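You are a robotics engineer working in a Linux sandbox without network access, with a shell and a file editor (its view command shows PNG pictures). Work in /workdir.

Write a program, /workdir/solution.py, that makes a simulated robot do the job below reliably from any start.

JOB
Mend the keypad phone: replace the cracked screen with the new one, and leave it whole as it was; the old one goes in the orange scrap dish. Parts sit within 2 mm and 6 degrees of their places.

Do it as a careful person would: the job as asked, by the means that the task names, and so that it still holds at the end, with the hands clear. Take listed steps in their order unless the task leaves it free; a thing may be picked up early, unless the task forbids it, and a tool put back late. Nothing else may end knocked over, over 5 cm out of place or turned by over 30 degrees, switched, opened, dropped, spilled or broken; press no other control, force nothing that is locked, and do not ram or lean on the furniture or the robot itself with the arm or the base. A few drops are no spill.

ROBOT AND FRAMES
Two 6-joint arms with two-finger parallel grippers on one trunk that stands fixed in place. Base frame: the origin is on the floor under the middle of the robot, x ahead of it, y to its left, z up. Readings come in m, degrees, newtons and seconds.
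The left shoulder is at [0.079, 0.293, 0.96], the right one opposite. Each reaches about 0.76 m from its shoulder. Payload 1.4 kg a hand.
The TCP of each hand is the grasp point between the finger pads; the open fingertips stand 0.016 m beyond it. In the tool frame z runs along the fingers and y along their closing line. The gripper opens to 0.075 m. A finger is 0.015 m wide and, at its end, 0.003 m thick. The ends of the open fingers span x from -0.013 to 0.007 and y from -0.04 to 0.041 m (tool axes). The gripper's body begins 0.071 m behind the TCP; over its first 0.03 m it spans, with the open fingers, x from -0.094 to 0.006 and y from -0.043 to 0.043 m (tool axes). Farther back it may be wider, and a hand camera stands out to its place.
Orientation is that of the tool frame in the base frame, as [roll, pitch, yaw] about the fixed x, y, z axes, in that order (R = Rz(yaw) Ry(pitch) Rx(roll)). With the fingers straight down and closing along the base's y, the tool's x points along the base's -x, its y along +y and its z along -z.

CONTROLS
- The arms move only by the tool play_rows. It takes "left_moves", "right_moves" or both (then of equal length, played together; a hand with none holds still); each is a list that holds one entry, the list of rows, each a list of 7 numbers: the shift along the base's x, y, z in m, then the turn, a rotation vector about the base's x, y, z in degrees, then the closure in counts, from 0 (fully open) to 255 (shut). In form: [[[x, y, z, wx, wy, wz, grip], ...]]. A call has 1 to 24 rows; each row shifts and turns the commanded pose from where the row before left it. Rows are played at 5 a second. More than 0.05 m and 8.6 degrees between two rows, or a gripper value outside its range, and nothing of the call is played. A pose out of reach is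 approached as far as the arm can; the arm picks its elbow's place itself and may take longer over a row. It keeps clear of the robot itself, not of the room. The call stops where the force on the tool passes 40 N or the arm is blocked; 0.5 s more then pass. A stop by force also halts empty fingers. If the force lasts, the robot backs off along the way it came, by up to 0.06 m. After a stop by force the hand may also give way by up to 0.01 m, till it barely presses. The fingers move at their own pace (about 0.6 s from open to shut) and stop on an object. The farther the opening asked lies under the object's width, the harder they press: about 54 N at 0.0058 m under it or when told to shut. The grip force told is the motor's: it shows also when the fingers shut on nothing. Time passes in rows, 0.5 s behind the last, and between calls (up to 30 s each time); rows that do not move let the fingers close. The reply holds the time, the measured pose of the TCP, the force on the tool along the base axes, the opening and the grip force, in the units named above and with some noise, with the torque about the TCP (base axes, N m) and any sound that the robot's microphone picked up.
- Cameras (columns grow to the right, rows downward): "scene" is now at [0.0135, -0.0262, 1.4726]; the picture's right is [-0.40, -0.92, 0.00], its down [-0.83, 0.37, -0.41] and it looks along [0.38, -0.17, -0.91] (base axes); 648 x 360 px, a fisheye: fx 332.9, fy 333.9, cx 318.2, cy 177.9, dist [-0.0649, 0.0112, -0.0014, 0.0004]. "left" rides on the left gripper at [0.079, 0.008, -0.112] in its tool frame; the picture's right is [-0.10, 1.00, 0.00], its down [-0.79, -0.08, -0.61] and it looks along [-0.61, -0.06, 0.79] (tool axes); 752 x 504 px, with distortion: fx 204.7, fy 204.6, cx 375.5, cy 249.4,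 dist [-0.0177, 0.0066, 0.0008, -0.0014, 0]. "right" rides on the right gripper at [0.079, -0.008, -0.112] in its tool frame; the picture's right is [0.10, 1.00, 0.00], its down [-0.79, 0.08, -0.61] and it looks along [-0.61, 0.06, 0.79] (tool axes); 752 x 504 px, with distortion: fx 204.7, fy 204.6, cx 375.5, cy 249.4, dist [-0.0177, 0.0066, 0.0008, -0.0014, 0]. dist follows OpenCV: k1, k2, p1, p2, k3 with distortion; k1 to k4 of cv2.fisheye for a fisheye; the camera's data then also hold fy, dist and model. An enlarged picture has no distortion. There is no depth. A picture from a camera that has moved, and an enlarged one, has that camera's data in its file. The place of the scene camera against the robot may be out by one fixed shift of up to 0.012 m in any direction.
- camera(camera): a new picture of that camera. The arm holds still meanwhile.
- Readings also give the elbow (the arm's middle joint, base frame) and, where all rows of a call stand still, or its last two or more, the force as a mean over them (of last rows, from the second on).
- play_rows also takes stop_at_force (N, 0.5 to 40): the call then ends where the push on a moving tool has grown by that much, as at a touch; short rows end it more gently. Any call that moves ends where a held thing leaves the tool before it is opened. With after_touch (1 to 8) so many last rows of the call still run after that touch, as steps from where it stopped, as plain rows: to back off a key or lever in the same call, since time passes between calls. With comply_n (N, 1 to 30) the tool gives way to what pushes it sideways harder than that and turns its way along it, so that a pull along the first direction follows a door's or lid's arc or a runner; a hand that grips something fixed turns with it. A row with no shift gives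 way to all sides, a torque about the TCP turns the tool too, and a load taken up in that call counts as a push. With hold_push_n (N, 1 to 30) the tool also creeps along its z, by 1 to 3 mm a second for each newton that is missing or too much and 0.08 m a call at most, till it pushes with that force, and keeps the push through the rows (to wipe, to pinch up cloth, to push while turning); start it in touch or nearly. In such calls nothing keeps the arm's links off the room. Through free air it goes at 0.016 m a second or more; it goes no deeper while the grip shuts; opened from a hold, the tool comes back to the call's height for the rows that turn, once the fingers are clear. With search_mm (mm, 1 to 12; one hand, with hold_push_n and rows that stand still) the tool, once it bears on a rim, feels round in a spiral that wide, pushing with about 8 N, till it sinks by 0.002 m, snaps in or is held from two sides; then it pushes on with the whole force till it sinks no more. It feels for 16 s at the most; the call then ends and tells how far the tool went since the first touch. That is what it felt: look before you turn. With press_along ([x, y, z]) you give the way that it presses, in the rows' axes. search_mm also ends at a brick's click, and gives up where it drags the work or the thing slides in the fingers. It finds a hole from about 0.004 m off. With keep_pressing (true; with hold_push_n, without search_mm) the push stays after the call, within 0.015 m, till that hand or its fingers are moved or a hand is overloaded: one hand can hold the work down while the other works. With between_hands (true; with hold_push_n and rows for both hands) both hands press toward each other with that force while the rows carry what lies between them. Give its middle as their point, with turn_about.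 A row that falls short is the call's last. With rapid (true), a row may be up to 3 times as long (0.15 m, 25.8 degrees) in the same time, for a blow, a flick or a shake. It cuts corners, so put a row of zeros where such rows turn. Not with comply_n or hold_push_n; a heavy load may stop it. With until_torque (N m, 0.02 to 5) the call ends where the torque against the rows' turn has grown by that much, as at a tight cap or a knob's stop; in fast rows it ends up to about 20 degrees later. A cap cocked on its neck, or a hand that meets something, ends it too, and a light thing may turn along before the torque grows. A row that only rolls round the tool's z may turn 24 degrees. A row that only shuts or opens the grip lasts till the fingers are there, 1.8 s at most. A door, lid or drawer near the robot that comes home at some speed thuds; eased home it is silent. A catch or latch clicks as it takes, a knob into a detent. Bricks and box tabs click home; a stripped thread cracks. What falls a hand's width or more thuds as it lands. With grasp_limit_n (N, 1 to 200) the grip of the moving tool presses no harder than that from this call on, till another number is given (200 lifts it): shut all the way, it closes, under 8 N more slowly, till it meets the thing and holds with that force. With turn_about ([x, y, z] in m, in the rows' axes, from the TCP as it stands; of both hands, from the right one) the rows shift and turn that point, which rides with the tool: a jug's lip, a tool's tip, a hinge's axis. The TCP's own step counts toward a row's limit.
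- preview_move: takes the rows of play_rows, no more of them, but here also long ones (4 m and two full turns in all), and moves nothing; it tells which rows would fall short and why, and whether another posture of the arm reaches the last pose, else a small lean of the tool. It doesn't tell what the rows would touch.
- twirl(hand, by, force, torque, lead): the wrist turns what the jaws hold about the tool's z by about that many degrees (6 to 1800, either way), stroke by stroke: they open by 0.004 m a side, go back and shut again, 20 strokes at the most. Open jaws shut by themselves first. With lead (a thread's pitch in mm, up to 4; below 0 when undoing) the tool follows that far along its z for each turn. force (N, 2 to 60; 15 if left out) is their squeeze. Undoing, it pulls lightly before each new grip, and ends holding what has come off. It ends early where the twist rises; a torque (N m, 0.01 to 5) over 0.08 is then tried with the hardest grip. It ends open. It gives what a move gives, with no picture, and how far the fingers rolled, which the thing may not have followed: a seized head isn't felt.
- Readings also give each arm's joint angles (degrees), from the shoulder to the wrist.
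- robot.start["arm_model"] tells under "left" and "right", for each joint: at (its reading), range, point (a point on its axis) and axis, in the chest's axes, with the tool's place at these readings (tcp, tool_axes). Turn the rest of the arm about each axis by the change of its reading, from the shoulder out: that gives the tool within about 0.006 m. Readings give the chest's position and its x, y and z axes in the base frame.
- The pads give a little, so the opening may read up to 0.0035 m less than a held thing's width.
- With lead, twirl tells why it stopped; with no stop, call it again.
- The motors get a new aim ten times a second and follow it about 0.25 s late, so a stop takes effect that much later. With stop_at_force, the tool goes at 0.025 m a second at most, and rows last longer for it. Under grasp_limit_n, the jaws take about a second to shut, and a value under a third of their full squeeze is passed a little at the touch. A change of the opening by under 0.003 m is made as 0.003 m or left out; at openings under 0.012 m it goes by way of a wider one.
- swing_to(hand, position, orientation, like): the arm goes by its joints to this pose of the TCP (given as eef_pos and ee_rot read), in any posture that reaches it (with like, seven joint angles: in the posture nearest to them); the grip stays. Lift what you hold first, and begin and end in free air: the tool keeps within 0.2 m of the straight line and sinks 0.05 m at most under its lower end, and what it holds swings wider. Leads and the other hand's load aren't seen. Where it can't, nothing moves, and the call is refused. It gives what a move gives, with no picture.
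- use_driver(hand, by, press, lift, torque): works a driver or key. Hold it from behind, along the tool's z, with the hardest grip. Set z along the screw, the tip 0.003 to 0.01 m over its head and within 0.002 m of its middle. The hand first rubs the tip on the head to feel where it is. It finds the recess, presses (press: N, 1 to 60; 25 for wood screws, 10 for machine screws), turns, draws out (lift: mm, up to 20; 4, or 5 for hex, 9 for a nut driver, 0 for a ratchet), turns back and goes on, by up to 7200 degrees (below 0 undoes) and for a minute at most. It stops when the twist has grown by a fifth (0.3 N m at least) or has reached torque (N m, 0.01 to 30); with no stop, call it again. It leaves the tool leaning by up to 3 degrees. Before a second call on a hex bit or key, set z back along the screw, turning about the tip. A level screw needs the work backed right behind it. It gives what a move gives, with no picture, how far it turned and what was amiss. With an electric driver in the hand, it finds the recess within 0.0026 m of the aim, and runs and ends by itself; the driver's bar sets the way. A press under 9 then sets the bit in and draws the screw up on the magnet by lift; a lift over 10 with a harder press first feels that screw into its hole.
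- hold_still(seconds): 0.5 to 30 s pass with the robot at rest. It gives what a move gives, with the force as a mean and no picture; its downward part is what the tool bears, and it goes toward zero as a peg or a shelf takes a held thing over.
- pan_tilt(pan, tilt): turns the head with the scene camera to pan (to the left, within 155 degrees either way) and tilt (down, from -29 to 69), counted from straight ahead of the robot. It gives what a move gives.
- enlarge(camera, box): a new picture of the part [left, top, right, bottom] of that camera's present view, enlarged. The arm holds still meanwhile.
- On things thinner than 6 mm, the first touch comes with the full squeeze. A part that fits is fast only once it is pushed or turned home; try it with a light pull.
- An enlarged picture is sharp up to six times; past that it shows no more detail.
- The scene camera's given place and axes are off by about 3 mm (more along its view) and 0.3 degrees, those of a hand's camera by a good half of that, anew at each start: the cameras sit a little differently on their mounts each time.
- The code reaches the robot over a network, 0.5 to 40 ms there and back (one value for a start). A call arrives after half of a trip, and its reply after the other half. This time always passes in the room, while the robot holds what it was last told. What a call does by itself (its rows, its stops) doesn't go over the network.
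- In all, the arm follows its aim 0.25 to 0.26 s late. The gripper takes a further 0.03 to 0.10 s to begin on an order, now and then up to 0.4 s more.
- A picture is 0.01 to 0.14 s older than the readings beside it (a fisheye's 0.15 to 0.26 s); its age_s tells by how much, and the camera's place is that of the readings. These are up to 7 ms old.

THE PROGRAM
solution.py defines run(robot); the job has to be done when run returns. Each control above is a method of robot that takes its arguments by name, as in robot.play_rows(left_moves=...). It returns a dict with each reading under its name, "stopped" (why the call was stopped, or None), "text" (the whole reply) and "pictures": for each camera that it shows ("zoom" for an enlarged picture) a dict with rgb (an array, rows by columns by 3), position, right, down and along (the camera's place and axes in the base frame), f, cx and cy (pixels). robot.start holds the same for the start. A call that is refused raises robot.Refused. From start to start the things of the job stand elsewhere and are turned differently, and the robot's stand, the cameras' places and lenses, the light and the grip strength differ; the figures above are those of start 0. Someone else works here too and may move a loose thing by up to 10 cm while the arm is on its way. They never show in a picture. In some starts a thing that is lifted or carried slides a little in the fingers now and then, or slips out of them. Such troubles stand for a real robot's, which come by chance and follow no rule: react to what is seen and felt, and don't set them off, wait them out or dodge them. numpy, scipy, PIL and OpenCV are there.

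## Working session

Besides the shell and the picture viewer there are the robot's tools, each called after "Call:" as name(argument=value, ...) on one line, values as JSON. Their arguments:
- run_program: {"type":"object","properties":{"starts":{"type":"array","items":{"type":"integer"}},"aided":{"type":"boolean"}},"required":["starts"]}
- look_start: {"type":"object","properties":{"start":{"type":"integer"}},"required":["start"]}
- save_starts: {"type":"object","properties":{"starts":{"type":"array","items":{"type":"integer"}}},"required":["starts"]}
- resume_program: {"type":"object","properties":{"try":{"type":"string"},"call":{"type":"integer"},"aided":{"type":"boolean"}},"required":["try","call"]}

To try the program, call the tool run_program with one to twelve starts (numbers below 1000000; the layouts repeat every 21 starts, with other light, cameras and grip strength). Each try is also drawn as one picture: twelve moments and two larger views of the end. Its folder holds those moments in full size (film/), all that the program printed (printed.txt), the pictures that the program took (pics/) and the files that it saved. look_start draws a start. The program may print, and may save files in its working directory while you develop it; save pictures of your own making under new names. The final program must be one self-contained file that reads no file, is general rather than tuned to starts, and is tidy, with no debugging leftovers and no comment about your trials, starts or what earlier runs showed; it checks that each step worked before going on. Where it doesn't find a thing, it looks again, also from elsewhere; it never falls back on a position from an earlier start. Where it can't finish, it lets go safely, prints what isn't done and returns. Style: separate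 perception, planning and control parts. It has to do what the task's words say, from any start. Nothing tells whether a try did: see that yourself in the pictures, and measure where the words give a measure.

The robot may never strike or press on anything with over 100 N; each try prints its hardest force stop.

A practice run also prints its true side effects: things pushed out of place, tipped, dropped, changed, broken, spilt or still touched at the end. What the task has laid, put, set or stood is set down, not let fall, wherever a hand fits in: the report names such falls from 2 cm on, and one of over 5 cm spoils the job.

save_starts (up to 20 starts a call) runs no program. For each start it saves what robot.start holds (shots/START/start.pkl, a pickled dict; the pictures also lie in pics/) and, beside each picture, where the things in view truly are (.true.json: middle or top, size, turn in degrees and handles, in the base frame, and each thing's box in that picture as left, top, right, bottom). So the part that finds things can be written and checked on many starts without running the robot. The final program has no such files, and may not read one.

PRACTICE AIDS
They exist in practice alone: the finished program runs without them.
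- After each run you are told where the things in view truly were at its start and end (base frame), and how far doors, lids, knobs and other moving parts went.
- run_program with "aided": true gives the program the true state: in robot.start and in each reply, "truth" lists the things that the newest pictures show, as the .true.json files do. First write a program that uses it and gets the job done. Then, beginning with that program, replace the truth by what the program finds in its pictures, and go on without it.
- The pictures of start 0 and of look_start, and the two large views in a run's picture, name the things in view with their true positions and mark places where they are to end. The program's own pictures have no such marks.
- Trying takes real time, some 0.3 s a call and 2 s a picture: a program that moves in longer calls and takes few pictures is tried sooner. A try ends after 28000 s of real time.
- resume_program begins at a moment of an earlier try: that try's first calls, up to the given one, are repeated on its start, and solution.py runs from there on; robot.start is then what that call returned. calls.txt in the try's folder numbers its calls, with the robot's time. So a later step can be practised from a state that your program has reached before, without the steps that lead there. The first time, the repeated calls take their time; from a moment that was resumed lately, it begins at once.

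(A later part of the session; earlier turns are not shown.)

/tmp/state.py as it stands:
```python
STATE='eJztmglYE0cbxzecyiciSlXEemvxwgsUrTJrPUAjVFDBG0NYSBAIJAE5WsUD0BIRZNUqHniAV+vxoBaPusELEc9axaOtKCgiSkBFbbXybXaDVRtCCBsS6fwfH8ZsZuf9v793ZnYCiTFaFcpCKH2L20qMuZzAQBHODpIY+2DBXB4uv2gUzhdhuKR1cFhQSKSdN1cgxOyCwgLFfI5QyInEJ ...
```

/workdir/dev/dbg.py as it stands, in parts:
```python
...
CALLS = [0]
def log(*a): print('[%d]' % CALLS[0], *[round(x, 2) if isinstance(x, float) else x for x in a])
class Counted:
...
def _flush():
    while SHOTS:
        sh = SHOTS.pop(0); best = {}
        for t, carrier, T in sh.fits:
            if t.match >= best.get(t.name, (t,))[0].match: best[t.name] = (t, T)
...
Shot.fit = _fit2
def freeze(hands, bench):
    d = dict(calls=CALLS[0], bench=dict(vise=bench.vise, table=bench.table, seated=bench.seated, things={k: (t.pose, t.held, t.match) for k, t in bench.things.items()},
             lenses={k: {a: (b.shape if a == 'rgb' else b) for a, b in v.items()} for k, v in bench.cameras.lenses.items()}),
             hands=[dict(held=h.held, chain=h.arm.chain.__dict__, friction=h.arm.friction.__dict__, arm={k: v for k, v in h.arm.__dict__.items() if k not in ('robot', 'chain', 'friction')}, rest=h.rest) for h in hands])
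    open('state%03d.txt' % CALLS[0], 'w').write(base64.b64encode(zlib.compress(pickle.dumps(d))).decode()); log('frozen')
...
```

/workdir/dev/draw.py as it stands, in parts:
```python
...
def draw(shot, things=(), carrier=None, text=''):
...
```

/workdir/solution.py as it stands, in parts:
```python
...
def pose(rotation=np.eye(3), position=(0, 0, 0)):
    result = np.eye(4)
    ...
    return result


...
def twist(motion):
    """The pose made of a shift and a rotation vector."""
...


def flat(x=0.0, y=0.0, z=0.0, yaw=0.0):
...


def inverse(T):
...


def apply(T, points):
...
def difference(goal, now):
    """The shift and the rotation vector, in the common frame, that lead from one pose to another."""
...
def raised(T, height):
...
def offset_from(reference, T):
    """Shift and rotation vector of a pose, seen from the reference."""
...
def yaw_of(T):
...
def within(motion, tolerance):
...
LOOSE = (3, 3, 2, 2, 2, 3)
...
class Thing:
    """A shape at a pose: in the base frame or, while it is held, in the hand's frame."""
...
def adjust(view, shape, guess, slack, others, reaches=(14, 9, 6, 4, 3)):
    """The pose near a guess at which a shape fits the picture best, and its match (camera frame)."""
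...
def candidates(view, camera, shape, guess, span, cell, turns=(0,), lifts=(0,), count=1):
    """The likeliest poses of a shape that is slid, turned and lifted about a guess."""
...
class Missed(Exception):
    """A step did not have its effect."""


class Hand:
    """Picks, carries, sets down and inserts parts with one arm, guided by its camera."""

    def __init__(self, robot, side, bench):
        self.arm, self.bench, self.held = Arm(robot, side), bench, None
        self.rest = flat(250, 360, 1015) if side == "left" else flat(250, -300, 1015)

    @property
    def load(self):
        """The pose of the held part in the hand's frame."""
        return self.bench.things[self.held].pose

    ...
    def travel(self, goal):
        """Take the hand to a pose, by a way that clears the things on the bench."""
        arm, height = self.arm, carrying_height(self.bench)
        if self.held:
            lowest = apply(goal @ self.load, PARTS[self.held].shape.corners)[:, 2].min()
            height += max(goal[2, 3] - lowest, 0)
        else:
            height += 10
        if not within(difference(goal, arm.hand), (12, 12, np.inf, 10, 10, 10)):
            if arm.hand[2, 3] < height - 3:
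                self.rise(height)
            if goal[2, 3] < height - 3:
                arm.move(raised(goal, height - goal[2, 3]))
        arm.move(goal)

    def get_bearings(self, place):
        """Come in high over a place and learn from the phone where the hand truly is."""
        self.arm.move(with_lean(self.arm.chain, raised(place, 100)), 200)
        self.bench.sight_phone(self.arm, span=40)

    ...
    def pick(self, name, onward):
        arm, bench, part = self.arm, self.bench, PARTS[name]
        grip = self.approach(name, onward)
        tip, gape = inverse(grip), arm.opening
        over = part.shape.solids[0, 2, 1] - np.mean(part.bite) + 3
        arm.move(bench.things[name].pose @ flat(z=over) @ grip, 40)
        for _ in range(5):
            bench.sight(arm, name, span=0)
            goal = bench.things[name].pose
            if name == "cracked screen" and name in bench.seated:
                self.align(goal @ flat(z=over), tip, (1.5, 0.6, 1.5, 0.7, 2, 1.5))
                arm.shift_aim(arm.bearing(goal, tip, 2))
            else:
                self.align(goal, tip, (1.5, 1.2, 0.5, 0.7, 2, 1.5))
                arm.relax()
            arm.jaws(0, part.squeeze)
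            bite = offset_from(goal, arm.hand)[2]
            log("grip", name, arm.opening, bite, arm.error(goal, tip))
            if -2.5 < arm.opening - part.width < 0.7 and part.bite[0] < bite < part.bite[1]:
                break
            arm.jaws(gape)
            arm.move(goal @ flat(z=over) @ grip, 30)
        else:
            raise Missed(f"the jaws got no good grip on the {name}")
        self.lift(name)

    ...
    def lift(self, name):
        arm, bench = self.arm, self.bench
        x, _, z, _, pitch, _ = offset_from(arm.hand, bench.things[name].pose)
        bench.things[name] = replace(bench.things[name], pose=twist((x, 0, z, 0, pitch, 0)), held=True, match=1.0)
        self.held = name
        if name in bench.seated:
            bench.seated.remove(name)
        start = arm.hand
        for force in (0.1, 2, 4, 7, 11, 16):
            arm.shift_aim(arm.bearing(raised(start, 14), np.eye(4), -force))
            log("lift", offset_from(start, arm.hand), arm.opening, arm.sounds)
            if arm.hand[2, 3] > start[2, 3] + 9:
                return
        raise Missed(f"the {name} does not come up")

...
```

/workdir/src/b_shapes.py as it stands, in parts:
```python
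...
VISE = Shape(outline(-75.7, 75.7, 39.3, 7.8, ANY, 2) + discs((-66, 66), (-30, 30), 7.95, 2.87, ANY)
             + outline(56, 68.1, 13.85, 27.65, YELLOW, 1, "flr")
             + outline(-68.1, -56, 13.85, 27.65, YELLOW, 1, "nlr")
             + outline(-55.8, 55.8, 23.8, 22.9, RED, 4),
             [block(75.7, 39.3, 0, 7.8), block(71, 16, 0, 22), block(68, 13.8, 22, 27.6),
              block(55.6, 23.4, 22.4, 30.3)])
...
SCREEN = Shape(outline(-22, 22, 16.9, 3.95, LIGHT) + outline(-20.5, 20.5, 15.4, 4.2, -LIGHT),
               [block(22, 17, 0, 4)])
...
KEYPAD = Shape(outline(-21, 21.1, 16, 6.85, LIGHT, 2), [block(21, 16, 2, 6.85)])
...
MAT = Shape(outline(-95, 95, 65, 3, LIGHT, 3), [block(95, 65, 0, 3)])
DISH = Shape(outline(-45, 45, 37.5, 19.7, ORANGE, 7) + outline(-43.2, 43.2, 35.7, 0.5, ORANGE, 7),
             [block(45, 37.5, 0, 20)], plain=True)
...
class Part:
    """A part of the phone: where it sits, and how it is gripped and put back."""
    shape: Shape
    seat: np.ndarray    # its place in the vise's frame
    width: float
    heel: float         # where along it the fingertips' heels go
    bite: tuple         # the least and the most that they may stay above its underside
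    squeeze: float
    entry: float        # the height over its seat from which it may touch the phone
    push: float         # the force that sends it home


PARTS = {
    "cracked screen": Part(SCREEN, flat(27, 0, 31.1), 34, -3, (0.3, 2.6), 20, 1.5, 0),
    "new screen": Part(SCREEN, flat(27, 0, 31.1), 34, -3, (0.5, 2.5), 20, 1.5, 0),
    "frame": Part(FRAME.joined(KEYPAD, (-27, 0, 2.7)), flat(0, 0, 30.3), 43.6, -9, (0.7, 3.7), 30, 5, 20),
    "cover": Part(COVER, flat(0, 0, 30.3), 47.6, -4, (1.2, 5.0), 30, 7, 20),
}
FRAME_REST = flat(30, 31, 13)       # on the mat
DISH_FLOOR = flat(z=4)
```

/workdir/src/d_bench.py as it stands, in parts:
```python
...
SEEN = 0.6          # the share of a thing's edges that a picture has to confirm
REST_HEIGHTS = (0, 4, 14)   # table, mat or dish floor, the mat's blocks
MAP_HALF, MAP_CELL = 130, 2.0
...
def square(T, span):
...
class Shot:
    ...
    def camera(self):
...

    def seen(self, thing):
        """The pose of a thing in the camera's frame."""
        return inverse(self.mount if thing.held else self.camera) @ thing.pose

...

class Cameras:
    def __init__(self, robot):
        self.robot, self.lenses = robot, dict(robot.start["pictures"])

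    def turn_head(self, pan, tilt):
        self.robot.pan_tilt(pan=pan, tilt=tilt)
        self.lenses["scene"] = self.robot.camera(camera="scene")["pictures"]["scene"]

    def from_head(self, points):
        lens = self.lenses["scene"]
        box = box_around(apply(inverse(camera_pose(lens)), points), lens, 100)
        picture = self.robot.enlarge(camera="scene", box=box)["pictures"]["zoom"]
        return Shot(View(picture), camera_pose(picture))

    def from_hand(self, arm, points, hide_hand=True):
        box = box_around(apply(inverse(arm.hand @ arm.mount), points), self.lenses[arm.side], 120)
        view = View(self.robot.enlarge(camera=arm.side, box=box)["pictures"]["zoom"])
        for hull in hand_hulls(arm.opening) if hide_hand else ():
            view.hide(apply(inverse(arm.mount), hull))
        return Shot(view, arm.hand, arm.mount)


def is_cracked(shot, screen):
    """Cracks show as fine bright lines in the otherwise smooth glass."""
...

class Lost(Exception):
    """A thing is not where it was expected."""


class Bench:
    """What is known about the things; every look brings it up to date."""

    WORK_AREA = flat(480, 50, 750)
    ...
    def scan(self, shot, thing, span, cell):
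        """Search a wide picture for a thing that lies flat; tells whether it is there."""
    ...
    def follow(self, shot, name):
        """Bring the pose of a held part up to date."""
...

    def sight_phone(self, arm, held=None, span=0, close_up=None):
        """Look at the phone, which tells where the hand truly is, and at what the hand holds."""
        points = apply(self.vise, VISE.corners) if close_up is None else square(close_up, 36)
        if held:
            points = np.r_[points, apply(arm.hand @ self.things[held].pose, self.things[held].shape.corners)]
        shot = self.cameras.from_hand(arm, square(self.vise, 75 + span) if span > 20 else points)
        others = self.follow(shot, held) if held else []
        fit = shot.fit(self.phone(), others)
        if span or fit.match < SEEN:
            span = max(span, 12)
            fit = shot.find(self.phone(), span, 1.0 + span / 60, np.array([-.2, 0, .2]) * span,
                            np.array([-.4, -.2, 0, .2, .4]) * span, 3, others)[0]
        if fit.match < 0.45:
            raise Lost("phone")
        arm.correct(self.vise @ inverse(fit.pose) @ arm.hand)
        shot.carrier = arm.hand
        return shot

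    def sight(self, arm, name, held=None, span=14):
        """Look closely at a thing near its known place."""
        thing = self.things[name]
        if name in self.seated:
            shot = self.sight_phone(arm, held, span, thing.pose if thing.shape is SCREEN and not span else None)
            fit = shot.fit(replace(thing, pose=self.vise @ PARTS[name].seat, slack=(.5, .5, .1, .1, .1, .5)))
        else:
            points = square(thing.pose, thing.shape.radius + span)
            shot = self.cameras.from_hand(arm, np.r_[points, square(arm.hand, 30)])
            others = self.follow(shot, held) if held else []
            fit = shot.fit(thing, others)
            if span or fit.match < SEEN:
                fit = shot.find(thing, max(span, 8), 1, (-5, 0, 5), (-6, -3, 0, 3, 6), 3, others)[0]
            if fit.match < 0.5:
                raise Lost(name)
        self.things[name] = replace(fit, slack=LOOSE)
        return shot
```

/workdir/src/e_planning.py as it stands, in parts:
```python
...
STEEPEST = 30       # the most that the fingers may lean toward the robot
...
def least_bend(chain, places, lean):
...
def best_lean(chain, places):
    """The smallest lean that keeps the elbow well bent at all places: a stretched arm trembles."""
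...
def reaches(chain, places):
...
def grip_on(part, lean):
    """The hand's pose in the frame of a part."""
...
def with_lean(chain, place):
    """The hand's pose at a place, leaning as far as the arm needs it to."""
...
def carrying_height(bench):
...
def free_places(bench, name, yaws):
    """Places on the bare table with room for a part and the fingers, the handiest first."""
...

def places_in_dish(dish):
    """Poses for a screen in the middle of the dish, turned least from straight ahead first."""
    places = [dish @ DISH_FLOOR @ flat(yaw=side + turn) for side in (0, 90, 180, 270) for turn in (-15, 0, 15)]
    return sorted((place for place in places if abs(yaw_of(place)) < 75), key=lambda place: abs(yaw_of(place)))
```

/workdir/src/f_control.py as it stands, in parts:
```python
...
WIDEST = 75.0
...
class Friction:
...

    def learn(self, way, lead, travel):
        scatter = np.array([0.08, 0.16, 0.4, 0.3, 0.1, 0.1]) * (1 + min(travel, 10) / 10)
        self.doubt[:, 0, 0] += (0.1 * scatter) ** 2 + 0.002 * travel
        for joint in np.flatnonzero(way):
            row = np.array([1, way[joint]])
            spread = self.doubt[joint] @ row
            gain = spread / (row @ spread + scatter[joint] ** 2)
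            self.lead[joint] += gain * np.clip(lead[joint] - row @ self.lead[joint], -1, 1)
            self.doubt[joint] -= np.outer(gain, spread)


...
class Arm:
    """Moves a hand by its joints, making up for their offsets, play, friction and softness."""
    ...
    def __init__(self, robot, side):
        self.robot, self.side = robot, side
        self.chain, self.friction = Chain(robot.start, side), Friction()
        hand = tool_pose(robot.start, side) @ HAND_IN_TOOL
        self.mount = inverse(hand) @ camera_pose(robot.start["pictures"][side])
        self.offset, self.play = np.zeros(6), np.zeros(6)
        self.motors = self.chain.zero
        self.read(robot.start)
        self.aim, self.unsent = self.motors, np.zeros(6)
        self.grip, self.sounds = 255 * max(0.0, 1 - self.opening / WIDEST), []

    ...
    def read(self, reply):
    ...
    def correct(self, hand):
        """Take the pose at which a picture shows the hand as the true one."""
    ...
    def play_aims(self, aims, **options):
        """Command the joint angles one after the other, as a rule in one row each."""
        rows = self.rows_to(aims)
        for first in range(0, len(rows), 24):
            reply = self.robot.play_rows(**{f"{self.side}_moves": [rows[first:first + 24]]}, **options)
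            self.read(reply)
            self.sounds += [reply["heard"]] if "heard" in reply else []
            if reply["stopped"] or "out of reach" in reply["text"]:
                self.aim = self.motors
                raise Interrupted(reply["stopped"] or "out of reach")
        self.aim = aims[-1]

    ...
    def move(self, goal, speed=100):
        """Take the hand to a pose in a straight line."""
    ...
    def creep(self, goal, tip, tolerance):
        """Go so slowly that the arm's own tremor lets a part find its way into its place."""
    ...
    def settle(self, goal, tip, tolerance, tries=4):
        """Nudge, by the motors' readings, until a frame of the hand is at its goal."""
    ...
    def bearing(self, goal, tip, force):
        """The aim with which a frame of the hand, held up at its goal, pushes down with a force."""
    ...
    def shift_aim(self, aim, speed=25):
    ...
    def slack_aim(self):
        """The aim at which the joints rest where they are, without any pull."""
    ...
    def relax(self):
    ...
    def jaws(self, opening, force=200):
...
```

View /tmp/m.png

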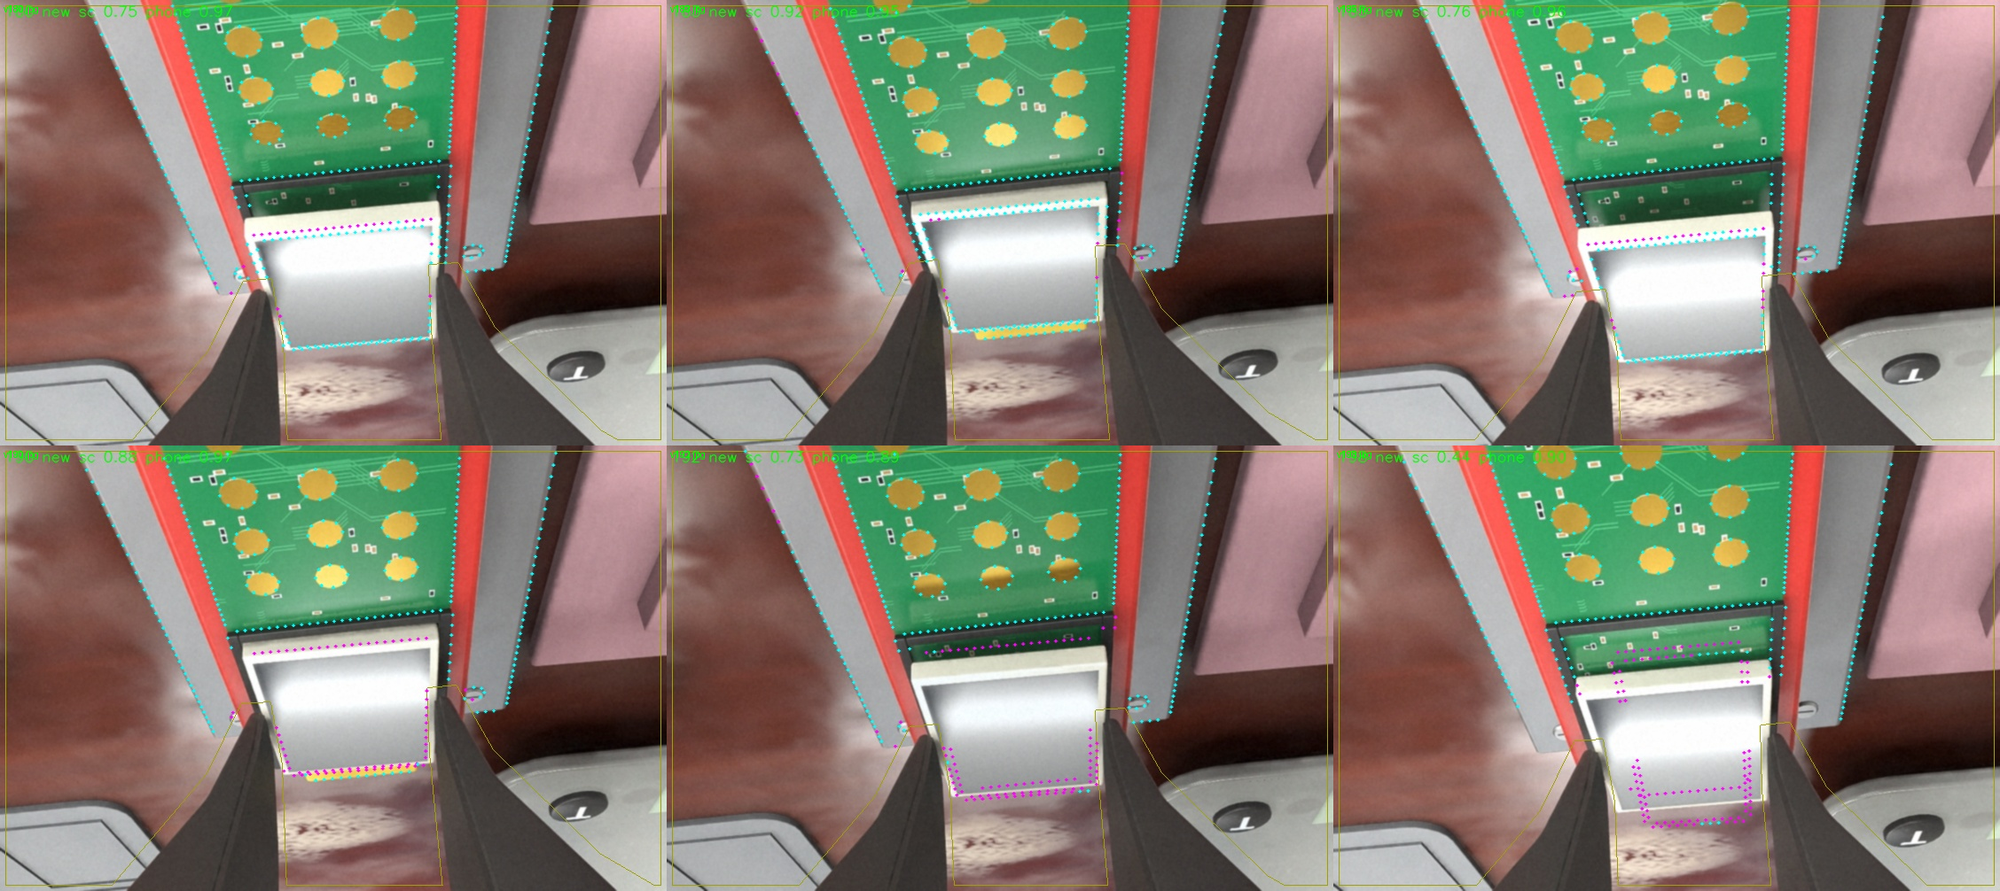

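```bash
cd /workdir; python3 - <<'E'
s=open('src/d_bench.py').read()
a=s.index('    def seen(self'); b=s.index('class Cameras')
s=s[:a]+'''    def camera_for(self, thing):
        """The camera's pose in the frame in which the thing's pose is given."""
        return self.mount if thing.held else self.camera

    def seen(self, thing):
        return inverse(self.camera_for(thing)) @ thing.pose

    def fit(self, thing, others=()):
        """A copy of the thing at the pose that fits the picture; the others may hide parts of it."""
        hiding = [(other.shape, self.seen(other)) for other in others]
        T, match = adjust(self.view, thing.shape, self.seen(thing), thing.slack, hiding)
        return replace(thing, pose=self.camera_for(thing) @ T, match=match)

    def find(self, thing, span, cell, turns, lifts, count=3, others=()):
        """Fitted copies of a thing at its pose and at the likeliest poses around, the best first."""
        trials = candidates(self.view, self.camera_for(thing), thing.shape, thing.pose, span, cell, turns, lifts, count)
        fits = [self.fit(replace(thing, pose=T), others) for T in [thing.pose] + trials]
        return sorted(fits, key=lambda fit: -fit.match)


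'''+s[b:]
s=s.replace("(-6, -3, 0, 3, 6), 3, others)[0]","np.linspace(-0.8, 0.8, 7) * max(span, 8), 3, others)[0]")
s=s.replace("REST_HEIGHTS = (0, 4, 14)   # table, mat or dish floor, the mat's blocks","REST_HEIGHTS = (0, 4, 8, 14, 31)    # table, mat or dish, the vise's plate, the mat's blocks, the phone")
s=s.replace('''            if fit.match < 0.5:
                raise Lost(name)
''','''            if fit.match < 0.5 or name == "new screen" and is_cracked(shot, fit):
                raise Lost(name)
''')
s=s.replace('''class Lost(Exception):
    """A thing is not where it was expected."""
''','''class Lost(Exception):
    """A thing is not where it was expected."""

    def __init__(self, name):
        super().__init__(f"the {name} is not where it was expected")
        self.name = name
''')
open('src/d_bench.py','w').write(s)

s=open('src/f_control.py').read()
s=s.replace('''                self.aim = self.motors
''','''                self.aim = self.slack_aim()
                self.friction.forget()
''')
s=s.replace('''    def learn(self''','''    def forget(self):
        self.doubt[:, 0, 0] += 0.5

    def learn(self''')
s=s.replace('''            self.sounds += [reply["heard"]] if "heard" in reply else []
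''','''            self.heard += str(reply.get("heard", ""))
''').replace("self.grip, self.sounds = 255 * max(0.0, 1 - self.opening / WIDEST), []",'self.grip, self.heard = 255 * max(0.0, 1 - self.opening / WIDEST), ""')
open('src/f_control.py','w').write(s)
s=open('src/b_shapes.py').read()
s=s.replace("    push: float         # the force that sends it home","    snaps: bool         # whether it has to be pressed home")
s=s.replace("20, 1.5, 0)","20, 1.5, False)").replace("30, 5, 20)","35, 5, True)").replace("30, 7, 20)","35, 7, True)")
open('src/b_shapes.py','w').write(s)
E
cat > src/g_skills.py <<'E'
# ======================================================================================
# Control: what a hand can do
# ======================================================================================


class Missed(Exception):
    """A step did not have its effect."""


class Hand:
    """Picks, carries, sets down and inserts parts with one arm, guided by its camera."""

    RESTS = {"left": flat(250, 360, 1015), "right": flat(250, -300, 1015)}

    def __init__(self, robot, side, bench):
        self.arm, self.bench, self.held = Arm(robot, side), bench, None
        self.at_work = self.calibrated = False

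    @property
    def load(self):
        """The pose of the held part in the hand's frame."""
        return self.bench.things[self.held].pose

    # ---- getting about

    def rise(self, height):
        if self.arm.hand[2, 3] < height - 3:
            self.arm.move(raised(self.arm.hand, height - self.arm.hand[2, 3]), 60)

    def retract(self):
        if self.at_work:
            self.rise(carrying_height(self.bench) + 25)
        self.arm.move(self.RESTS[self.arm.side], 200)
        self.at_work = False

    def come_in(self, place):
        """Come in high over a place and learn from the phone where the hand truly is."""
        self.arm.move(with_lean(self.arm.chain, flat(*place[:2, 3], self.bench.vise[2, 3] + 100)), 200)
        self.bench.sight_phone(self.arm, span=40)
        self.at_work = True

    def travel(self, goal):
        """Take the hand to a pose, by a way that clears the things on the bench."""
        arm, height = self.arm, carrying_height(self.bench)
        if self.held:
            lowest = apply(goal @ self.load, PARTS[self.held].shape.corners)[:, 2].min()
            height += max(goal[2, 3] - lowest, 0)
        else:
            height += 10
        if not within(difference(goal, arm.hand), (12, 12, np.inf, 10, 10, 10)):
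            self.rise(height)
            if goal[2, 3] < height - 3:
                arm.move(raised(goal, height - goal[2, 3]))
        arm.move(goal)

    def align(self, goal, tip, tolerance):
        if not within(self.arm.error(goal, tip), tolerance):
            self.arm.settle(goal, tip, tolerance)

    def calibrate(self):
        self.travel(with_lean(self.arm.chain, self.bench.things["mat"].pose @ flat(-80, 10, 45)))
        self.bench.sight(self.arm, "mat")
        self.bench.calibrate(self.arm)
        self.calibrated = True

    # ---- taking a part

    def approach(self, name, onward):
        """Hover over a part. Returns the grip on it that also suits the places where it is to go."""
        arm, bench = self.arm, self.bench
        for _ in range(3):
            grip = grip_on(PARTS[name], best_lean(arm.chain, [bench.things[name].pose, *onward]))
            self.travel(raised(bench.things[name].pose @ grip, 28))
            bench.sight(arm, name)
            if within(arm.error(raised(bench.things[name].pose, 28), inverse(grip)), 12):
                break
        return grip

    def pick(self, name, onward):
        arm, bench, part = self.arm, self.bench, PARTS[name]
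        in_pocket = part.shape is SCREEN and name in bench.seated
        by_touch = in_pocket or not self.calibrated
        gape = part.width + (3 if in_pocket else 9)
        over = flat(z=part.shape.solids[0, 2, 1] - np.mean(part.bite) + 3)
        arm.jaws(gape)
        grip = self.approach(name, onward)
        tip = inverse(grip)
        for _ in range(5):
            arm.move(bench.things[name].pose @ over @ grip, 40)
            bench.sight(arm, name, span=0)
            goal = bench.things[name].pose
            if by_touch:
                self.align(goal @ over, tip, (1.5, 0.6, 1.5, 0.7, 2, 1.5))
                arm.creep(goal, tip, (1, 0.3, 0.6, 0.7, 2, 1.5))
                arm.shift_aim(arm.bearing(goal, tip, 1.5))
            else:
                self.align(goal, tip, (1.5, 1.2, 0.5, 0.7, 2, 1.5))
                arm.relax()
            before = arm.error(goal, tip)
            arm.jaws(0, part.squeeze)
            bite = offset_from(goal, arm.hand)[2] if self.calibrated else np.mean(part.bite)
            log("grip", name, arm.opening, bite, before, arm.error(goal, tip))
            if self.feels(name) and part.bite[0] < bite < part.bite[1]:
                return self.lift(name)
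            arm.jaws(gape)
        raise Missed(f"the jaws got no good grip on the {name}")

    def feels(self, name):
        return -2.5 < self.arm.opening - PARTS[name].width < 0.7

    def lift(self, name):
        """Pull ever harder until the gripped part comes up."""
        arm, bench, start = self.arm, self.bench, self.arm.hand
        x, _, z, _, pitch, _ = offset_from(start, bench.things[name].pose)
        bench.things[name] = replace(bench.things[name], pose=twist((x, 0, z, 0, pitch, 0)), held=True, match=1.0)
        self.held = name
        if name in bench.seated:
            bench.seated.remove(name)
        for force in (0.1, 2, 4, 7, 11, 16):
            arm.shift_aim(arm.bearing(raised(start, 14), np.eye(4), -force))
            if arm.hand[2, 3] > start[2, 3] + 8:
                return bench.sight_load(arm, name)
        raise Missed(f"the {name} does not come up")

    # ---- putting it down

    def forget_load(self):
        """Note the held part as lying where the hand last had it."""
        self.bench.things[self.held] = replace(self.bench.things[self.held], pose=self.arm.hand @ self.load, held=False)
        self.held = None

    def let_go(self):
        arm, name = self.arm, self.held
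        arm.relax()
        self.forget_load()
        arm.jaws(PARTS[name].width + 7)
        arm.move(raised(arm.hand, 22), 40)
        self.bench.sight(arm, name, span=8)

    def hold_over(self, place, height):
        self.travel(raised(place, height) @ inverse(self.load))

    def set_down(self, place):
        """Lower the held part until something bears it, and let go."""
        arm, name = self.arm, self.held
        self.hold_over(place, 12)
        self.bench.sight_load(arm, name)
        self.align(raised(place, 8), self.load, (2, 2, 4, 1.5, 1.5, 2))
        arm.creep(place, self.load, (1, 1, 1, 1, 1, 1))
        for depth in (0, 5, 10):
            arm.shift_aim(arm.bearing(raised(place, -depth), self.load, 2.5))
            error = arm.error(place, self.load)
            log("touch", name, error)
            if error[2] > 9:
                raise Missed(f"something is in the way of the {name}")
            if error[2] > -depth - 2.5:
                return self.let_go()
        raise Missed(f"nothing bears the {name}")

    def put_on(self, holder, spot, height):
        """Set the held part down on a spot of the mat or the dish, after a fresh look at that."""
        things = self.bench.things
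        self.hold_over(things[holder].pose @ spot, height)
        self.bench.sight(self.arm, holder, self.held)
        self.set_down(things[holder].pose @ spot)

    # ---- putting it into the phone

    def line_up(self, name, goal):
        """Look and correct until the held part hangs exactly at a pose over its seat."""
        tolerance = (0.5, 0.4, 2, 0.7, 0.7, 0.35)
        for _ in range(4):
            self.bench.sight_seat(self.arm, name)
            if within(self.arm.error(goal, self.load), tolerance):
                return
            self.arm.settle(goal, self.load, tolerance)

    def sink_in(self, name, seat):
        """Lower the part onto its seat with next to no force; tells whether it went in."""
        arm, part = self.arm, PARTS[name]
        for depth in (0.7, 1.5):
            arm.creep(raised(seat, -depth), self.load, (0.3, 0.3, 0.6, 0.8, 0.8, 0.4))
            self.bench.sight_seat(arm, name)
            error = arm.error(seat, self.load)
            held_up = max(part.entry - inverse(self.load)[2, 3], 0) if part.shape is SCREEN else 0
            log("sink", name, error, offset_from(np.eye(4), self.load)[[0, 2, 4]], self.bench.things[name].match)
            if within(error, (0.6, 0.6, max(1.1, held_up + 0.4), 2, 2, 1.2)):
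                return True
        return False

    def press_home(self, name, seat):
        arm = self.arm
        arm.heard = ""
        for force in (8, 14, 20, 26, 32):
            arm.shift_aim(arm.bearing(seat, self.load, force), 30)
            log("press", force, arm.error(seat, self.load), arm.heard)
            if "snap" in arm.heard or "click" in arm.heard:
                return True
        arm.relax()
        return False

    def insert(self):
        arm, bench, name = self.arm, self.bench, self.held
        part, seat = PARTS[name], bench.vise @ PARTS[name].seat
        over = raised(seat, part.entry + 3)
        self.hold_over(seat, carrying_height(bench) - seat[2, 3])
        bench.sight_phone(arm, name, span=12)
        for _ in range(12):
            arm.move(over @ inverse(self.load), 30)
            self.line_up(name, over)
            if self.sink_in(name, seat) and (not part.snaps or self.press_home(name, seat)):
                break
            arm.relax()
            arm.move(raised(arm.hand, 4), 20)
        else:
            raise Missed(f"the {name} does not go in")
        self.let_go()
        if not bench.take_as_seated(arm, name):
            raise Missed(f"the {name} does not lie flat in its place")


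E
cat > src/h_job.py <<'E'
# ======================================================================================
# The job
# ======================================================================================

TROUBLES = (Interrupted, Missed, Lost)


class Job:
    def __init__(self, robot):
        self.bench = Bench(robot)
        self.left, self.right = Hand(robot, "left", self.bench), Hand(robot, "right", self.bench)
        self.hand = self.left
        self.steps = [
            ("find the things", None, self.survey),
            ("check the hand's camera", None, self.calibrate),
            ("take off the cover", "cover", lambda: self.park("cover")),
            ("take off the frame", "frame", self.rest_frame),
            ("put the cracked screen in the dish", "cracked screen", self.scrap_screen),
            ("put in the new screen", "new screen", lambda: self.put_back("new screen")),
            ("press the frame back on", "frame", lambda: self.put_back("frame")),
            ("press the cover back on", "cover", lambda: self.put_back("cover")),
        ]

    def survey(self):
        self.left.retract()
        self.right.retract()
        self.bench.survey()

    def calibrate(self):
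        self.use(self.left, self.bench.vise).calibrate()

    def use(self, hand, place):
        """Bring a hand to the bench, with the other one out of its way."""
        if hand is not self.hand:
            self.hand.retract()
        self.hand = hand
        if not hand.at_work:
            hand.come_in(place)
        return hand

    def take(self, hand, name, onward):
        if self.use(hand, self.bench.things[name].pose).held is None:
            hand.pick(name, onward)
        return hand

    def park(self, name, hands=None):
        """Lay a part on the bare table, in reach of the hands."""
        chains = [hand.arm.chain for hand in hands or [self.hand]]
        places = free_places(self.bench, name, (0, -45, -90))
        place = next((place for place in places[:400] if all(reaches(chain, [place]) for chain in chains)), None)
        if place is None:
            raise Missed(f"there is no room for the {name}")
        self.take(self.hand, name, [place]).set_down(place)

    def rest_frame(self):
        place = self.bench.things["mat"].pose @ FRAME_REST
        if reaches(self.left.arm.chain, [place]):
            self.take(self.left, "frame", [place]).put_on("mat", FRAME_REST, 20)
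        else:
            self.park("frame")

    def scrap_screen(self):
        """Where the dish is too far for the left hand, the screen changes hands by way of the table."""
        name, things = "cracked screen", self.bench.things
        hand, spot = self.left, spot_in_dish(self.left.arm.chain, things["dish"].pose)
        if spot is None or self.right.held:
            hand, spot = self.right, spot_in_dish(self.right.arm.chain, things["dish"].pose)
            if spot is None:
                raise Missed("the dish is out of reach")
            if not hand.held and (self.left.held or name in self.bench.seated
                                  or not reaches(hand.arm.chain, [things[name].pose])):
                self.use(self.left, self.bench.vise)
                self.park(name, [self.left, self.right])
        self.take(hand, name, [things["dish"].pose @ spot]).put_on("dish", spot, 35)
        if not self.bench.in_dish(name):
            raise Missed("the cracked screen does not lie in the dish")

    def put_back(self, name):
        self.take(self.left, name, [self.bench.vise @ PARTS[name].seat]).insert()

    def views_of(self, thing):
        """Wide pictures of a thing's surroundings, from ever new places."""
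        bench, hand = self.bench, self.hand
        area = flat(*thing.pose[:2, 3], bench.vise[2, 3])
        if hand.at_work:
            if not hand.held:
                hand.rise(bench.vise[2, 3] + 100)
            yield bench.cameras.from_hand(hand.arm, square(area, 130)), 130
        if not hand.held:
            hand.retract()
        for head in bench.HEAD_POSES[:2]:
            bench.cameras.turn_head(*head)
            yield bench.cameras.from_head(square(area, 160)), 150
        yield bench.cameras.from_head(square(bench.vise, 300)), 290

    def look_for(self, name):
        if not any(self.bench.scan(shot, self.bench.things[name], span, 1.5)
                   for shot, span in self.views_of(self.bench.things[name])):
            raise Lost(name)

    def recover(self, part, trouble):
        """Get clear after a mishap and find out how things lie now."""
        hand, bench = self.hand, self.bench
        missing = {trouble.name} & set(bench.things) if isinstance(trouble, Lost) else set()
        hand.arm.relax()
        if hand.held and not hand.feels(hand.held):
            missing.add(hand.held)
            hand.forget_load()
            hand.arm.jaws(PARTS[part].width + 9)
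        if hand.at_work:
            hand.rise(carrying_height(bench))
        for name in missing - {hand.held}:
            self.look_for(name)

    def attempt(self, part, step):
        trouble = None
        for _ in range(6):
            try:
                if trouble:
                    self.recover(part, trouble)
                step()
                return True
            except TROUBLES as error:
                trouble = error
                print(f"Trouble: {error}.")
        return False

    def finish(self):
        """Put down what a hand still holds, and take the hands away."""
        if self.hand.held:
            self.attempt(self.hand.held, lambda: self.hand.held and self.park(self.hand.held))
        self.attempt(None, self.hand.retract)

    def run(self):
        todo = list(self.steps)
        while todo and self.attempt(*todo[0][1:]):
            todo.pop(0)
        self.finish()
        print("Not done: " + "; ".join(step[0] for step in todo) + "." if todo else "The phone is mended.")


def run(robot):
    Job(robot).run()
E
python3 - <<'E'
s=open('/workdir/src/d_bench.py').read()
s=s.replace('''    def sight_phone(self''','''    def sight_load(self, arm, name):
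        points = apply(arm.hand @ self.things[name].pose, self.things[name].shape.corners * 1.3)
        self.follow(self.cameras.from_hand(arm, points), name)

    def sight_phone(self''')
s=s.replace('''    def sight(self, arm''','''    def sight_seat(self, arm, name):
        """Look closely at a held part over its seat."""
        part = PARTS[name]
        self.sight_phone(arm, name, close_up=self.vise @ part.seat if part.shape is SCREEN else None)

    def take_as_seated(self, arm, name):
        """Check that a part lies flat in its seat and, if so, count it to the phone."""
        seat = self.vise @ PARTS[name].seat
        part = replace(self.things[name], pose=seat)
        shot = self.cameras.from_hand(arm, apply(self.vise, VISE.corners))
        phone = shot.find(self.phone(), 12, 1.2, (0,), (-3, 0, 3), 2, [part])[0]
        arm.correct(self.vise @ inverse(phone.pose) @ arm.hand)
        shot.carrier = arm.hand
        self.things[name] = shot.find(part, 8, 1, (0,), (0, 3), 2)[0]
        log("seated", name, phone.match, self.things[name].match, offset_from(seat, self.things[name].pose))
        if self.things[name].match > 0.5 and within(offset_from(seat, self.things[name].pose), (0.9, 0.8, 0.7, 1.8, 1.3, 1.5)):
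            self.seated.append(name)
        return name in self.seated

    def in_dish(self, name):
        return within(offset_from(self.things["dish"].pose @ DISH_FLOOR, self.things[name].pose)[:3], (24, 20, 7))

    def sight(self, arm''')
open('/workdir/src/d_bench.py','w').write(s)
s=open('/workdir/src/e_planning.py').read()
a=s.index('def places_in_dish')
s=s[:a]+'''def spot_in_dish(chain, dish):
    """The handiest pose for a screen in the dish's frame, or None if the arm reaches none."""
    spots = [DISH_FLOOR @ flat(yaw=side + turn) for side in (0, 90, 180, 270) for turn in (-15, 0, 15)]
    spots = [spot for spot in spots if abs(yaw_of(dish @ spot)) < 75 and reaches(chain, [dish @ spot])]
    return max(spots, key=lambda spot: least_bend(chain, [dish @ spot], STEEPEST), default=None)


'''
open('/workdir/src/e_planning.py','w').write(s)
s=open('/workdir/dev/dbg.py').read()
s=s[:s.index('def freeze')]+'''def freeze(job):
    bench = job.bench
    d = dict(calls=CALLS[0], steps=job.left_steps, side=job.hand.arm.side, bench=dict(vise=bench.vise, table=bench.table, seated=bench.seated, things={k: (t.pose, t.held, t.match) for k, t in bench.things.items()},
             lenses={k: {a: (b.shape if a == 'rgb' else b) for a, b in v.items()} for k, v in bench.cameras.lenses.items()}),
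             hands=[dict(hand={k: v for k, v in h.__dict__.items() if k not in ('arm', 'bench')}, chain=h.arm.chain.__dict__, friction=h.arm.friction.__dict__, arm={k: v for k, v in h.arm.__dict__.items() if k not in ('robot', 'chain', 'friction')}) for h in (job.left, job.right)])
    open('state%03d.txt' % CALLS[0], 'w').write(base64.b64encode(zlib.compress(pickle.dumps(d))).decode())
def thaw(robot, text):
    d = pickle.loads(zlib.decompress(base64.b64decode(text))); CALLS[0] = d['calls']; b = d['bench']
    new = lambda c, dd: (lambda o: (o.__dict__.update(dd), o)[1])(c.__new__(c))
    lenses = {k: {a: (np.zeros(x) if a == 'rgb' else x) for a, x in v.items()} for k, v in b['lenses'].items()}
    shapes = dict(mat=MAT, dish=DISH, keypad=KEYPAD, **{k: p.shape for k, p in PARTS.items() if k != 'keypad'})
    bench = new(Bench, dict(vise=b['vise'], table=b['table'], seated=b['seated'], cameras=new(Cameras, dict(robot=robot, lenses=lenses)),
                            things={k: Thing(k, shapes[k], p, LOOSE, h, m) for k, (p, h, m) in b['things'].items()}))
    hands = {h['arm']['side']: new(Hand, dict(h['hand'], bench=bench, arm=new(Arm, dict(h['arm'], robot=robot, chain=new(Chain, h['chain']), friction=new(Friction, h['friction']))))) for h in d['hands']}
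    g = globals(); B, H = Bench, Hand
    g['Bench'], g['Hand'] = (lambda r: bench), (lambda r, side, b: hands[side])
    job = Job(robot); g['Bench'], g['Hand'] = B, H
    job.hand = hands[d['side']]; job.steps = job.steps[len(job.steps) - d['steps']:]
    return job
def run(robot):
    robot = Counted(robot); job = thaw(robot, STATE) if 'STATE' in globals() else Job(robot)
    def wrap(i, text, f):
        def g(*a):
            job.left_steps = n - i; log('==', text, robot.last.get('time_s'))
            if job.bench.vise is not None: freeze(job)
            return f(*a)
        return g
    n = len(job.steps); job.steps = [(*s[:-1], wrap(i, s[0], s[-1])) for i, s in enumerate(job.steps)]
    try: job.run()
    finally: _flush(); log('cpu', time.process_time())
'''
s=s.replace("def log(*a): print('[%d]' % CALLS[0], *[round(x, 2) if isinstance(x, float) else x for x in a])","LOG = open('log.txt', 'w')\n_print = print\ndef log(*a): _print('[%d]' % CALLS[0], *[round(x, 2) if isinstance(x, float) else x for x in a], file=LOG, flush=True)\ndef print(*a): log(*a); _print('[%d]' % CALLS[0], *a)")
open('/workdir/dev/dbg.py','w').write(s)
E
cat > dev/res.sh <<'E'
#!/bin/bash
# usage: res.sh run state [script]
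cd /workdir; echo "STATE='$(cat runs/$1/state$2.txt)'" > /tmp/state.py; dev/build.sh dev/draw.py dev/dbg.py /tmp/state.py $3
E
dev/build.sh dev/draw.py dev/dbg.py; python3 -m py_compile solution.py
```

```text
(no output)
```

Call:
run_program(starts=[0,1])

```text
start 0: the program ran to its end; ended at 685 s after 435 calls; force stops 0; side effects: keypad frame is still touched; picture: runs/031_start0/film.png
truly, at the start (base frame, m): new screen middle [0.539, 0.177, 0.766], turned -92.0 degrees; keypad middle [0.488, 0.1, 0.786], turned -90.0 degrees; front cover middle [0.515, 0.1, 0.784], turned -90.0 degrees; cracked screen middle [0.542, 0.1, 0.783], turned -90.0 degrees; orange scrap dish top [0.515, -0.026, 0.754], turned -92.0 degrees; scrap dish middle [0.515, -0.026, 0.76], turned -92.0 degrees; screen rest middle [0.483, 0.213, 0.757], turned -92.0 degrees
truly, at the end (base frame, m): new screen middle [0.542, 0.1, 0.783], turned -90.0 degrees; keypad middle [0.217, 0.383, 1.005], turned -91.0 degrees; screen frame middle [0.241, 0.384, 0.993], turned -91.0 degrees; front cover middle [0.422, -0.023, 0.754], turned -180.0 degrees; cracked screen middle [0.516, -0.025, 0.756], turned -108.0 degrees; orange scrap dish top [0.515, -0.026, 0.754], turned -92.0 degrees; screen rest middle [0.483, 0.213, 0.757], turned -92.0 degrees
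truly, parts that move: kitchen scale tare button slides from 0 (shut) to 2 (open) mm: -0 at the start, -0 to -0 on the way, -0 at the end
[58] Trouble: the mat is not where it was expected.
[163] Trouble: stopped in row 6 (left hand): the arm was blocked; the commanded pose is now the measured one.
[181] Trouble: stopped in row 5 (left hand): the arm was blocked (hand on something outside); the commanded pose is now the measured one.
[232] Trouble: stopped in row 4 (left hand): the arm was blocked (hand on something outside); the commanded pose is now the measured one.
[252] Trouble: stopped in row 4 (left hand): the arm was blocked (hand on something outside); the commanded pose is now the measured one.
[317] Trouble: stopped in row 1 (left hand): the arm was blocked (hand on something outside); the commanded pose is now the measured one.
[423] Trouble: stopped in row 6 (left hand): the arm was blocked (hand on something outside); the commanded pose is now the measured one.
[423] Trouble: there is no room for the frame.
[425] Trouble: there is no room for the frame.
[427] Trouble: there is no room for the frame.
[429] Trouble: there is no room for the frame.
[431] Trouble: there is no room for the frame.
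[433] Trouble: there is no room for the frame.
[435] Not done: press the frame back on; press the cover back on.

start 1: the program ran to its end; ended at 467 s after 327 calls; force stops 0; side effects: none; picture: runs/031_start1/film.png
truly, at the start (base frame, m): new screen middle [0.445, 0.225, 0.766], turned -76.0 degrees; keypad middle [0.388, 0.1, 0.786], turned -90.0 degrees; front cover middle [0.415, 0.1, 0.784], turned -90.0 degrees; cracked screen middle [0.442, 0.1, 0.783], turned -90.0 degrees; orange scrap dish top [0.376, 0.002, 0.754], turned -88.0 degrees; scrap dish middle [0.376, 0.002, 0.76], turned -88.0 degrees; screen rest middle [0.38, 0.244, 0.757], turned -76.0 degrees; kitchen scale tare button middle [0.534, 0.165, 0.769], slid to -0.0 (shut 0.0, open 0.002); kitchen scale middle [0.62, 0.22, 0.759], turned -90.0 degrees
truly, at the end (base frame, m): new screen middle [0.442, 0.1, 0.783], turned -90.0 degrees; keypad middle [0.388, 0.1, 0.786], turned -90.0 degrees; screen frame middle [0.415, 0.1, 0.783], turned -90.0 degrees; front cover middle [0.457, -0.08, 0.754], turned -90.0 degrees; cracked screen middle [0.377, 0.004, 0.756], turned -163.0 degrees; orange scrap dish top [0.376, 0.002, 0.754], turned -88.0 degrees; screen rest middle [0.38, 0.244, 0.757], turned -76.0 degrees; kitchen scale tare button middle [0.534, 0.165, 0.769], slid to -0.0 (shut 0.0, open 0.002); scrap dish middle [0.376, 0.002, 0.76], turned -88.0 degrees
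truly, parts that move: kitchen scale tare button slides from 0 (shut) to 2 (open) mm: -0 at the start, -0 to -0 on the way, -0 at the end; tweezer leg turns from 0 (shut) to 3 (open) degrees: -0 at the start, -0 to -0 on the way, -0 at the end
[187] Trouble: the frame does not lie flat in its place.
[213] Trouble: the frame does not lie flat in its place.
[243] Trouble: the frame does not lie flat in its place.
[270] Trouble: the frame does not lie flat in its place.
[298] Trouble: the frame does not lie flat in its place.
[325] Trouble: the frame does not lie flat in its place.
[327] Not done: press the frame back on; press the cover back on.
```

```bash
cd /workdir; ls; wc -l src/*.py dev/*; ls runs | tail -8
```

```text
__pycache__
dev
pics
runs
shots
solution.py
src
start0
    87 src/a_geometry.py
   119 src/b_shapes.py
   191 src/c_perception.py
   255 src/d_bench.py
    76 src/e_planning.py
   237 src/f_control.py
   221 src/g_skills.py
   143 src/h_job.py
    50 dev/ba.py
    50 dev/base.py
     3 dev/build.sh
    64 dev/dbg.py
    16 dev/draw.py
    15 dev/dv.py
    25 dev/e1.py
    20 dev/e2.py
    14 dev/e3.py
    14 dev/e4.py
    97 dev/exp.py
    29 dev/kin.py
     1 dev/mk.sh
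    11 dev/mont.py
    20 dev/ortho.py
     3 dev/res.sh
    18 dev/t1.py
    39 dev/t10.py
    37 dev/t11.py
    16 dev/t12.py
    61 dev/t13.py
     7 dev/t14.py
    20 dev/t15.py
    10 dev/t16.py
    20 dev/t17.py
    15 dev/t18.py
    11 dev/t19.py
    32 dev/t2.py
    14 dev/t3.py
    15 dev/t4.py
    19 dev/t5.py
    12 dev/t6.py
    23 dev/t7.py
    18 dev/t8.py
    19 dev/t9.py
   120 dev/vis.py
  2287 total
025_start0
026_start0
027_start0
028_start0
029_start0
030_start0
031_start0
031_start1
```

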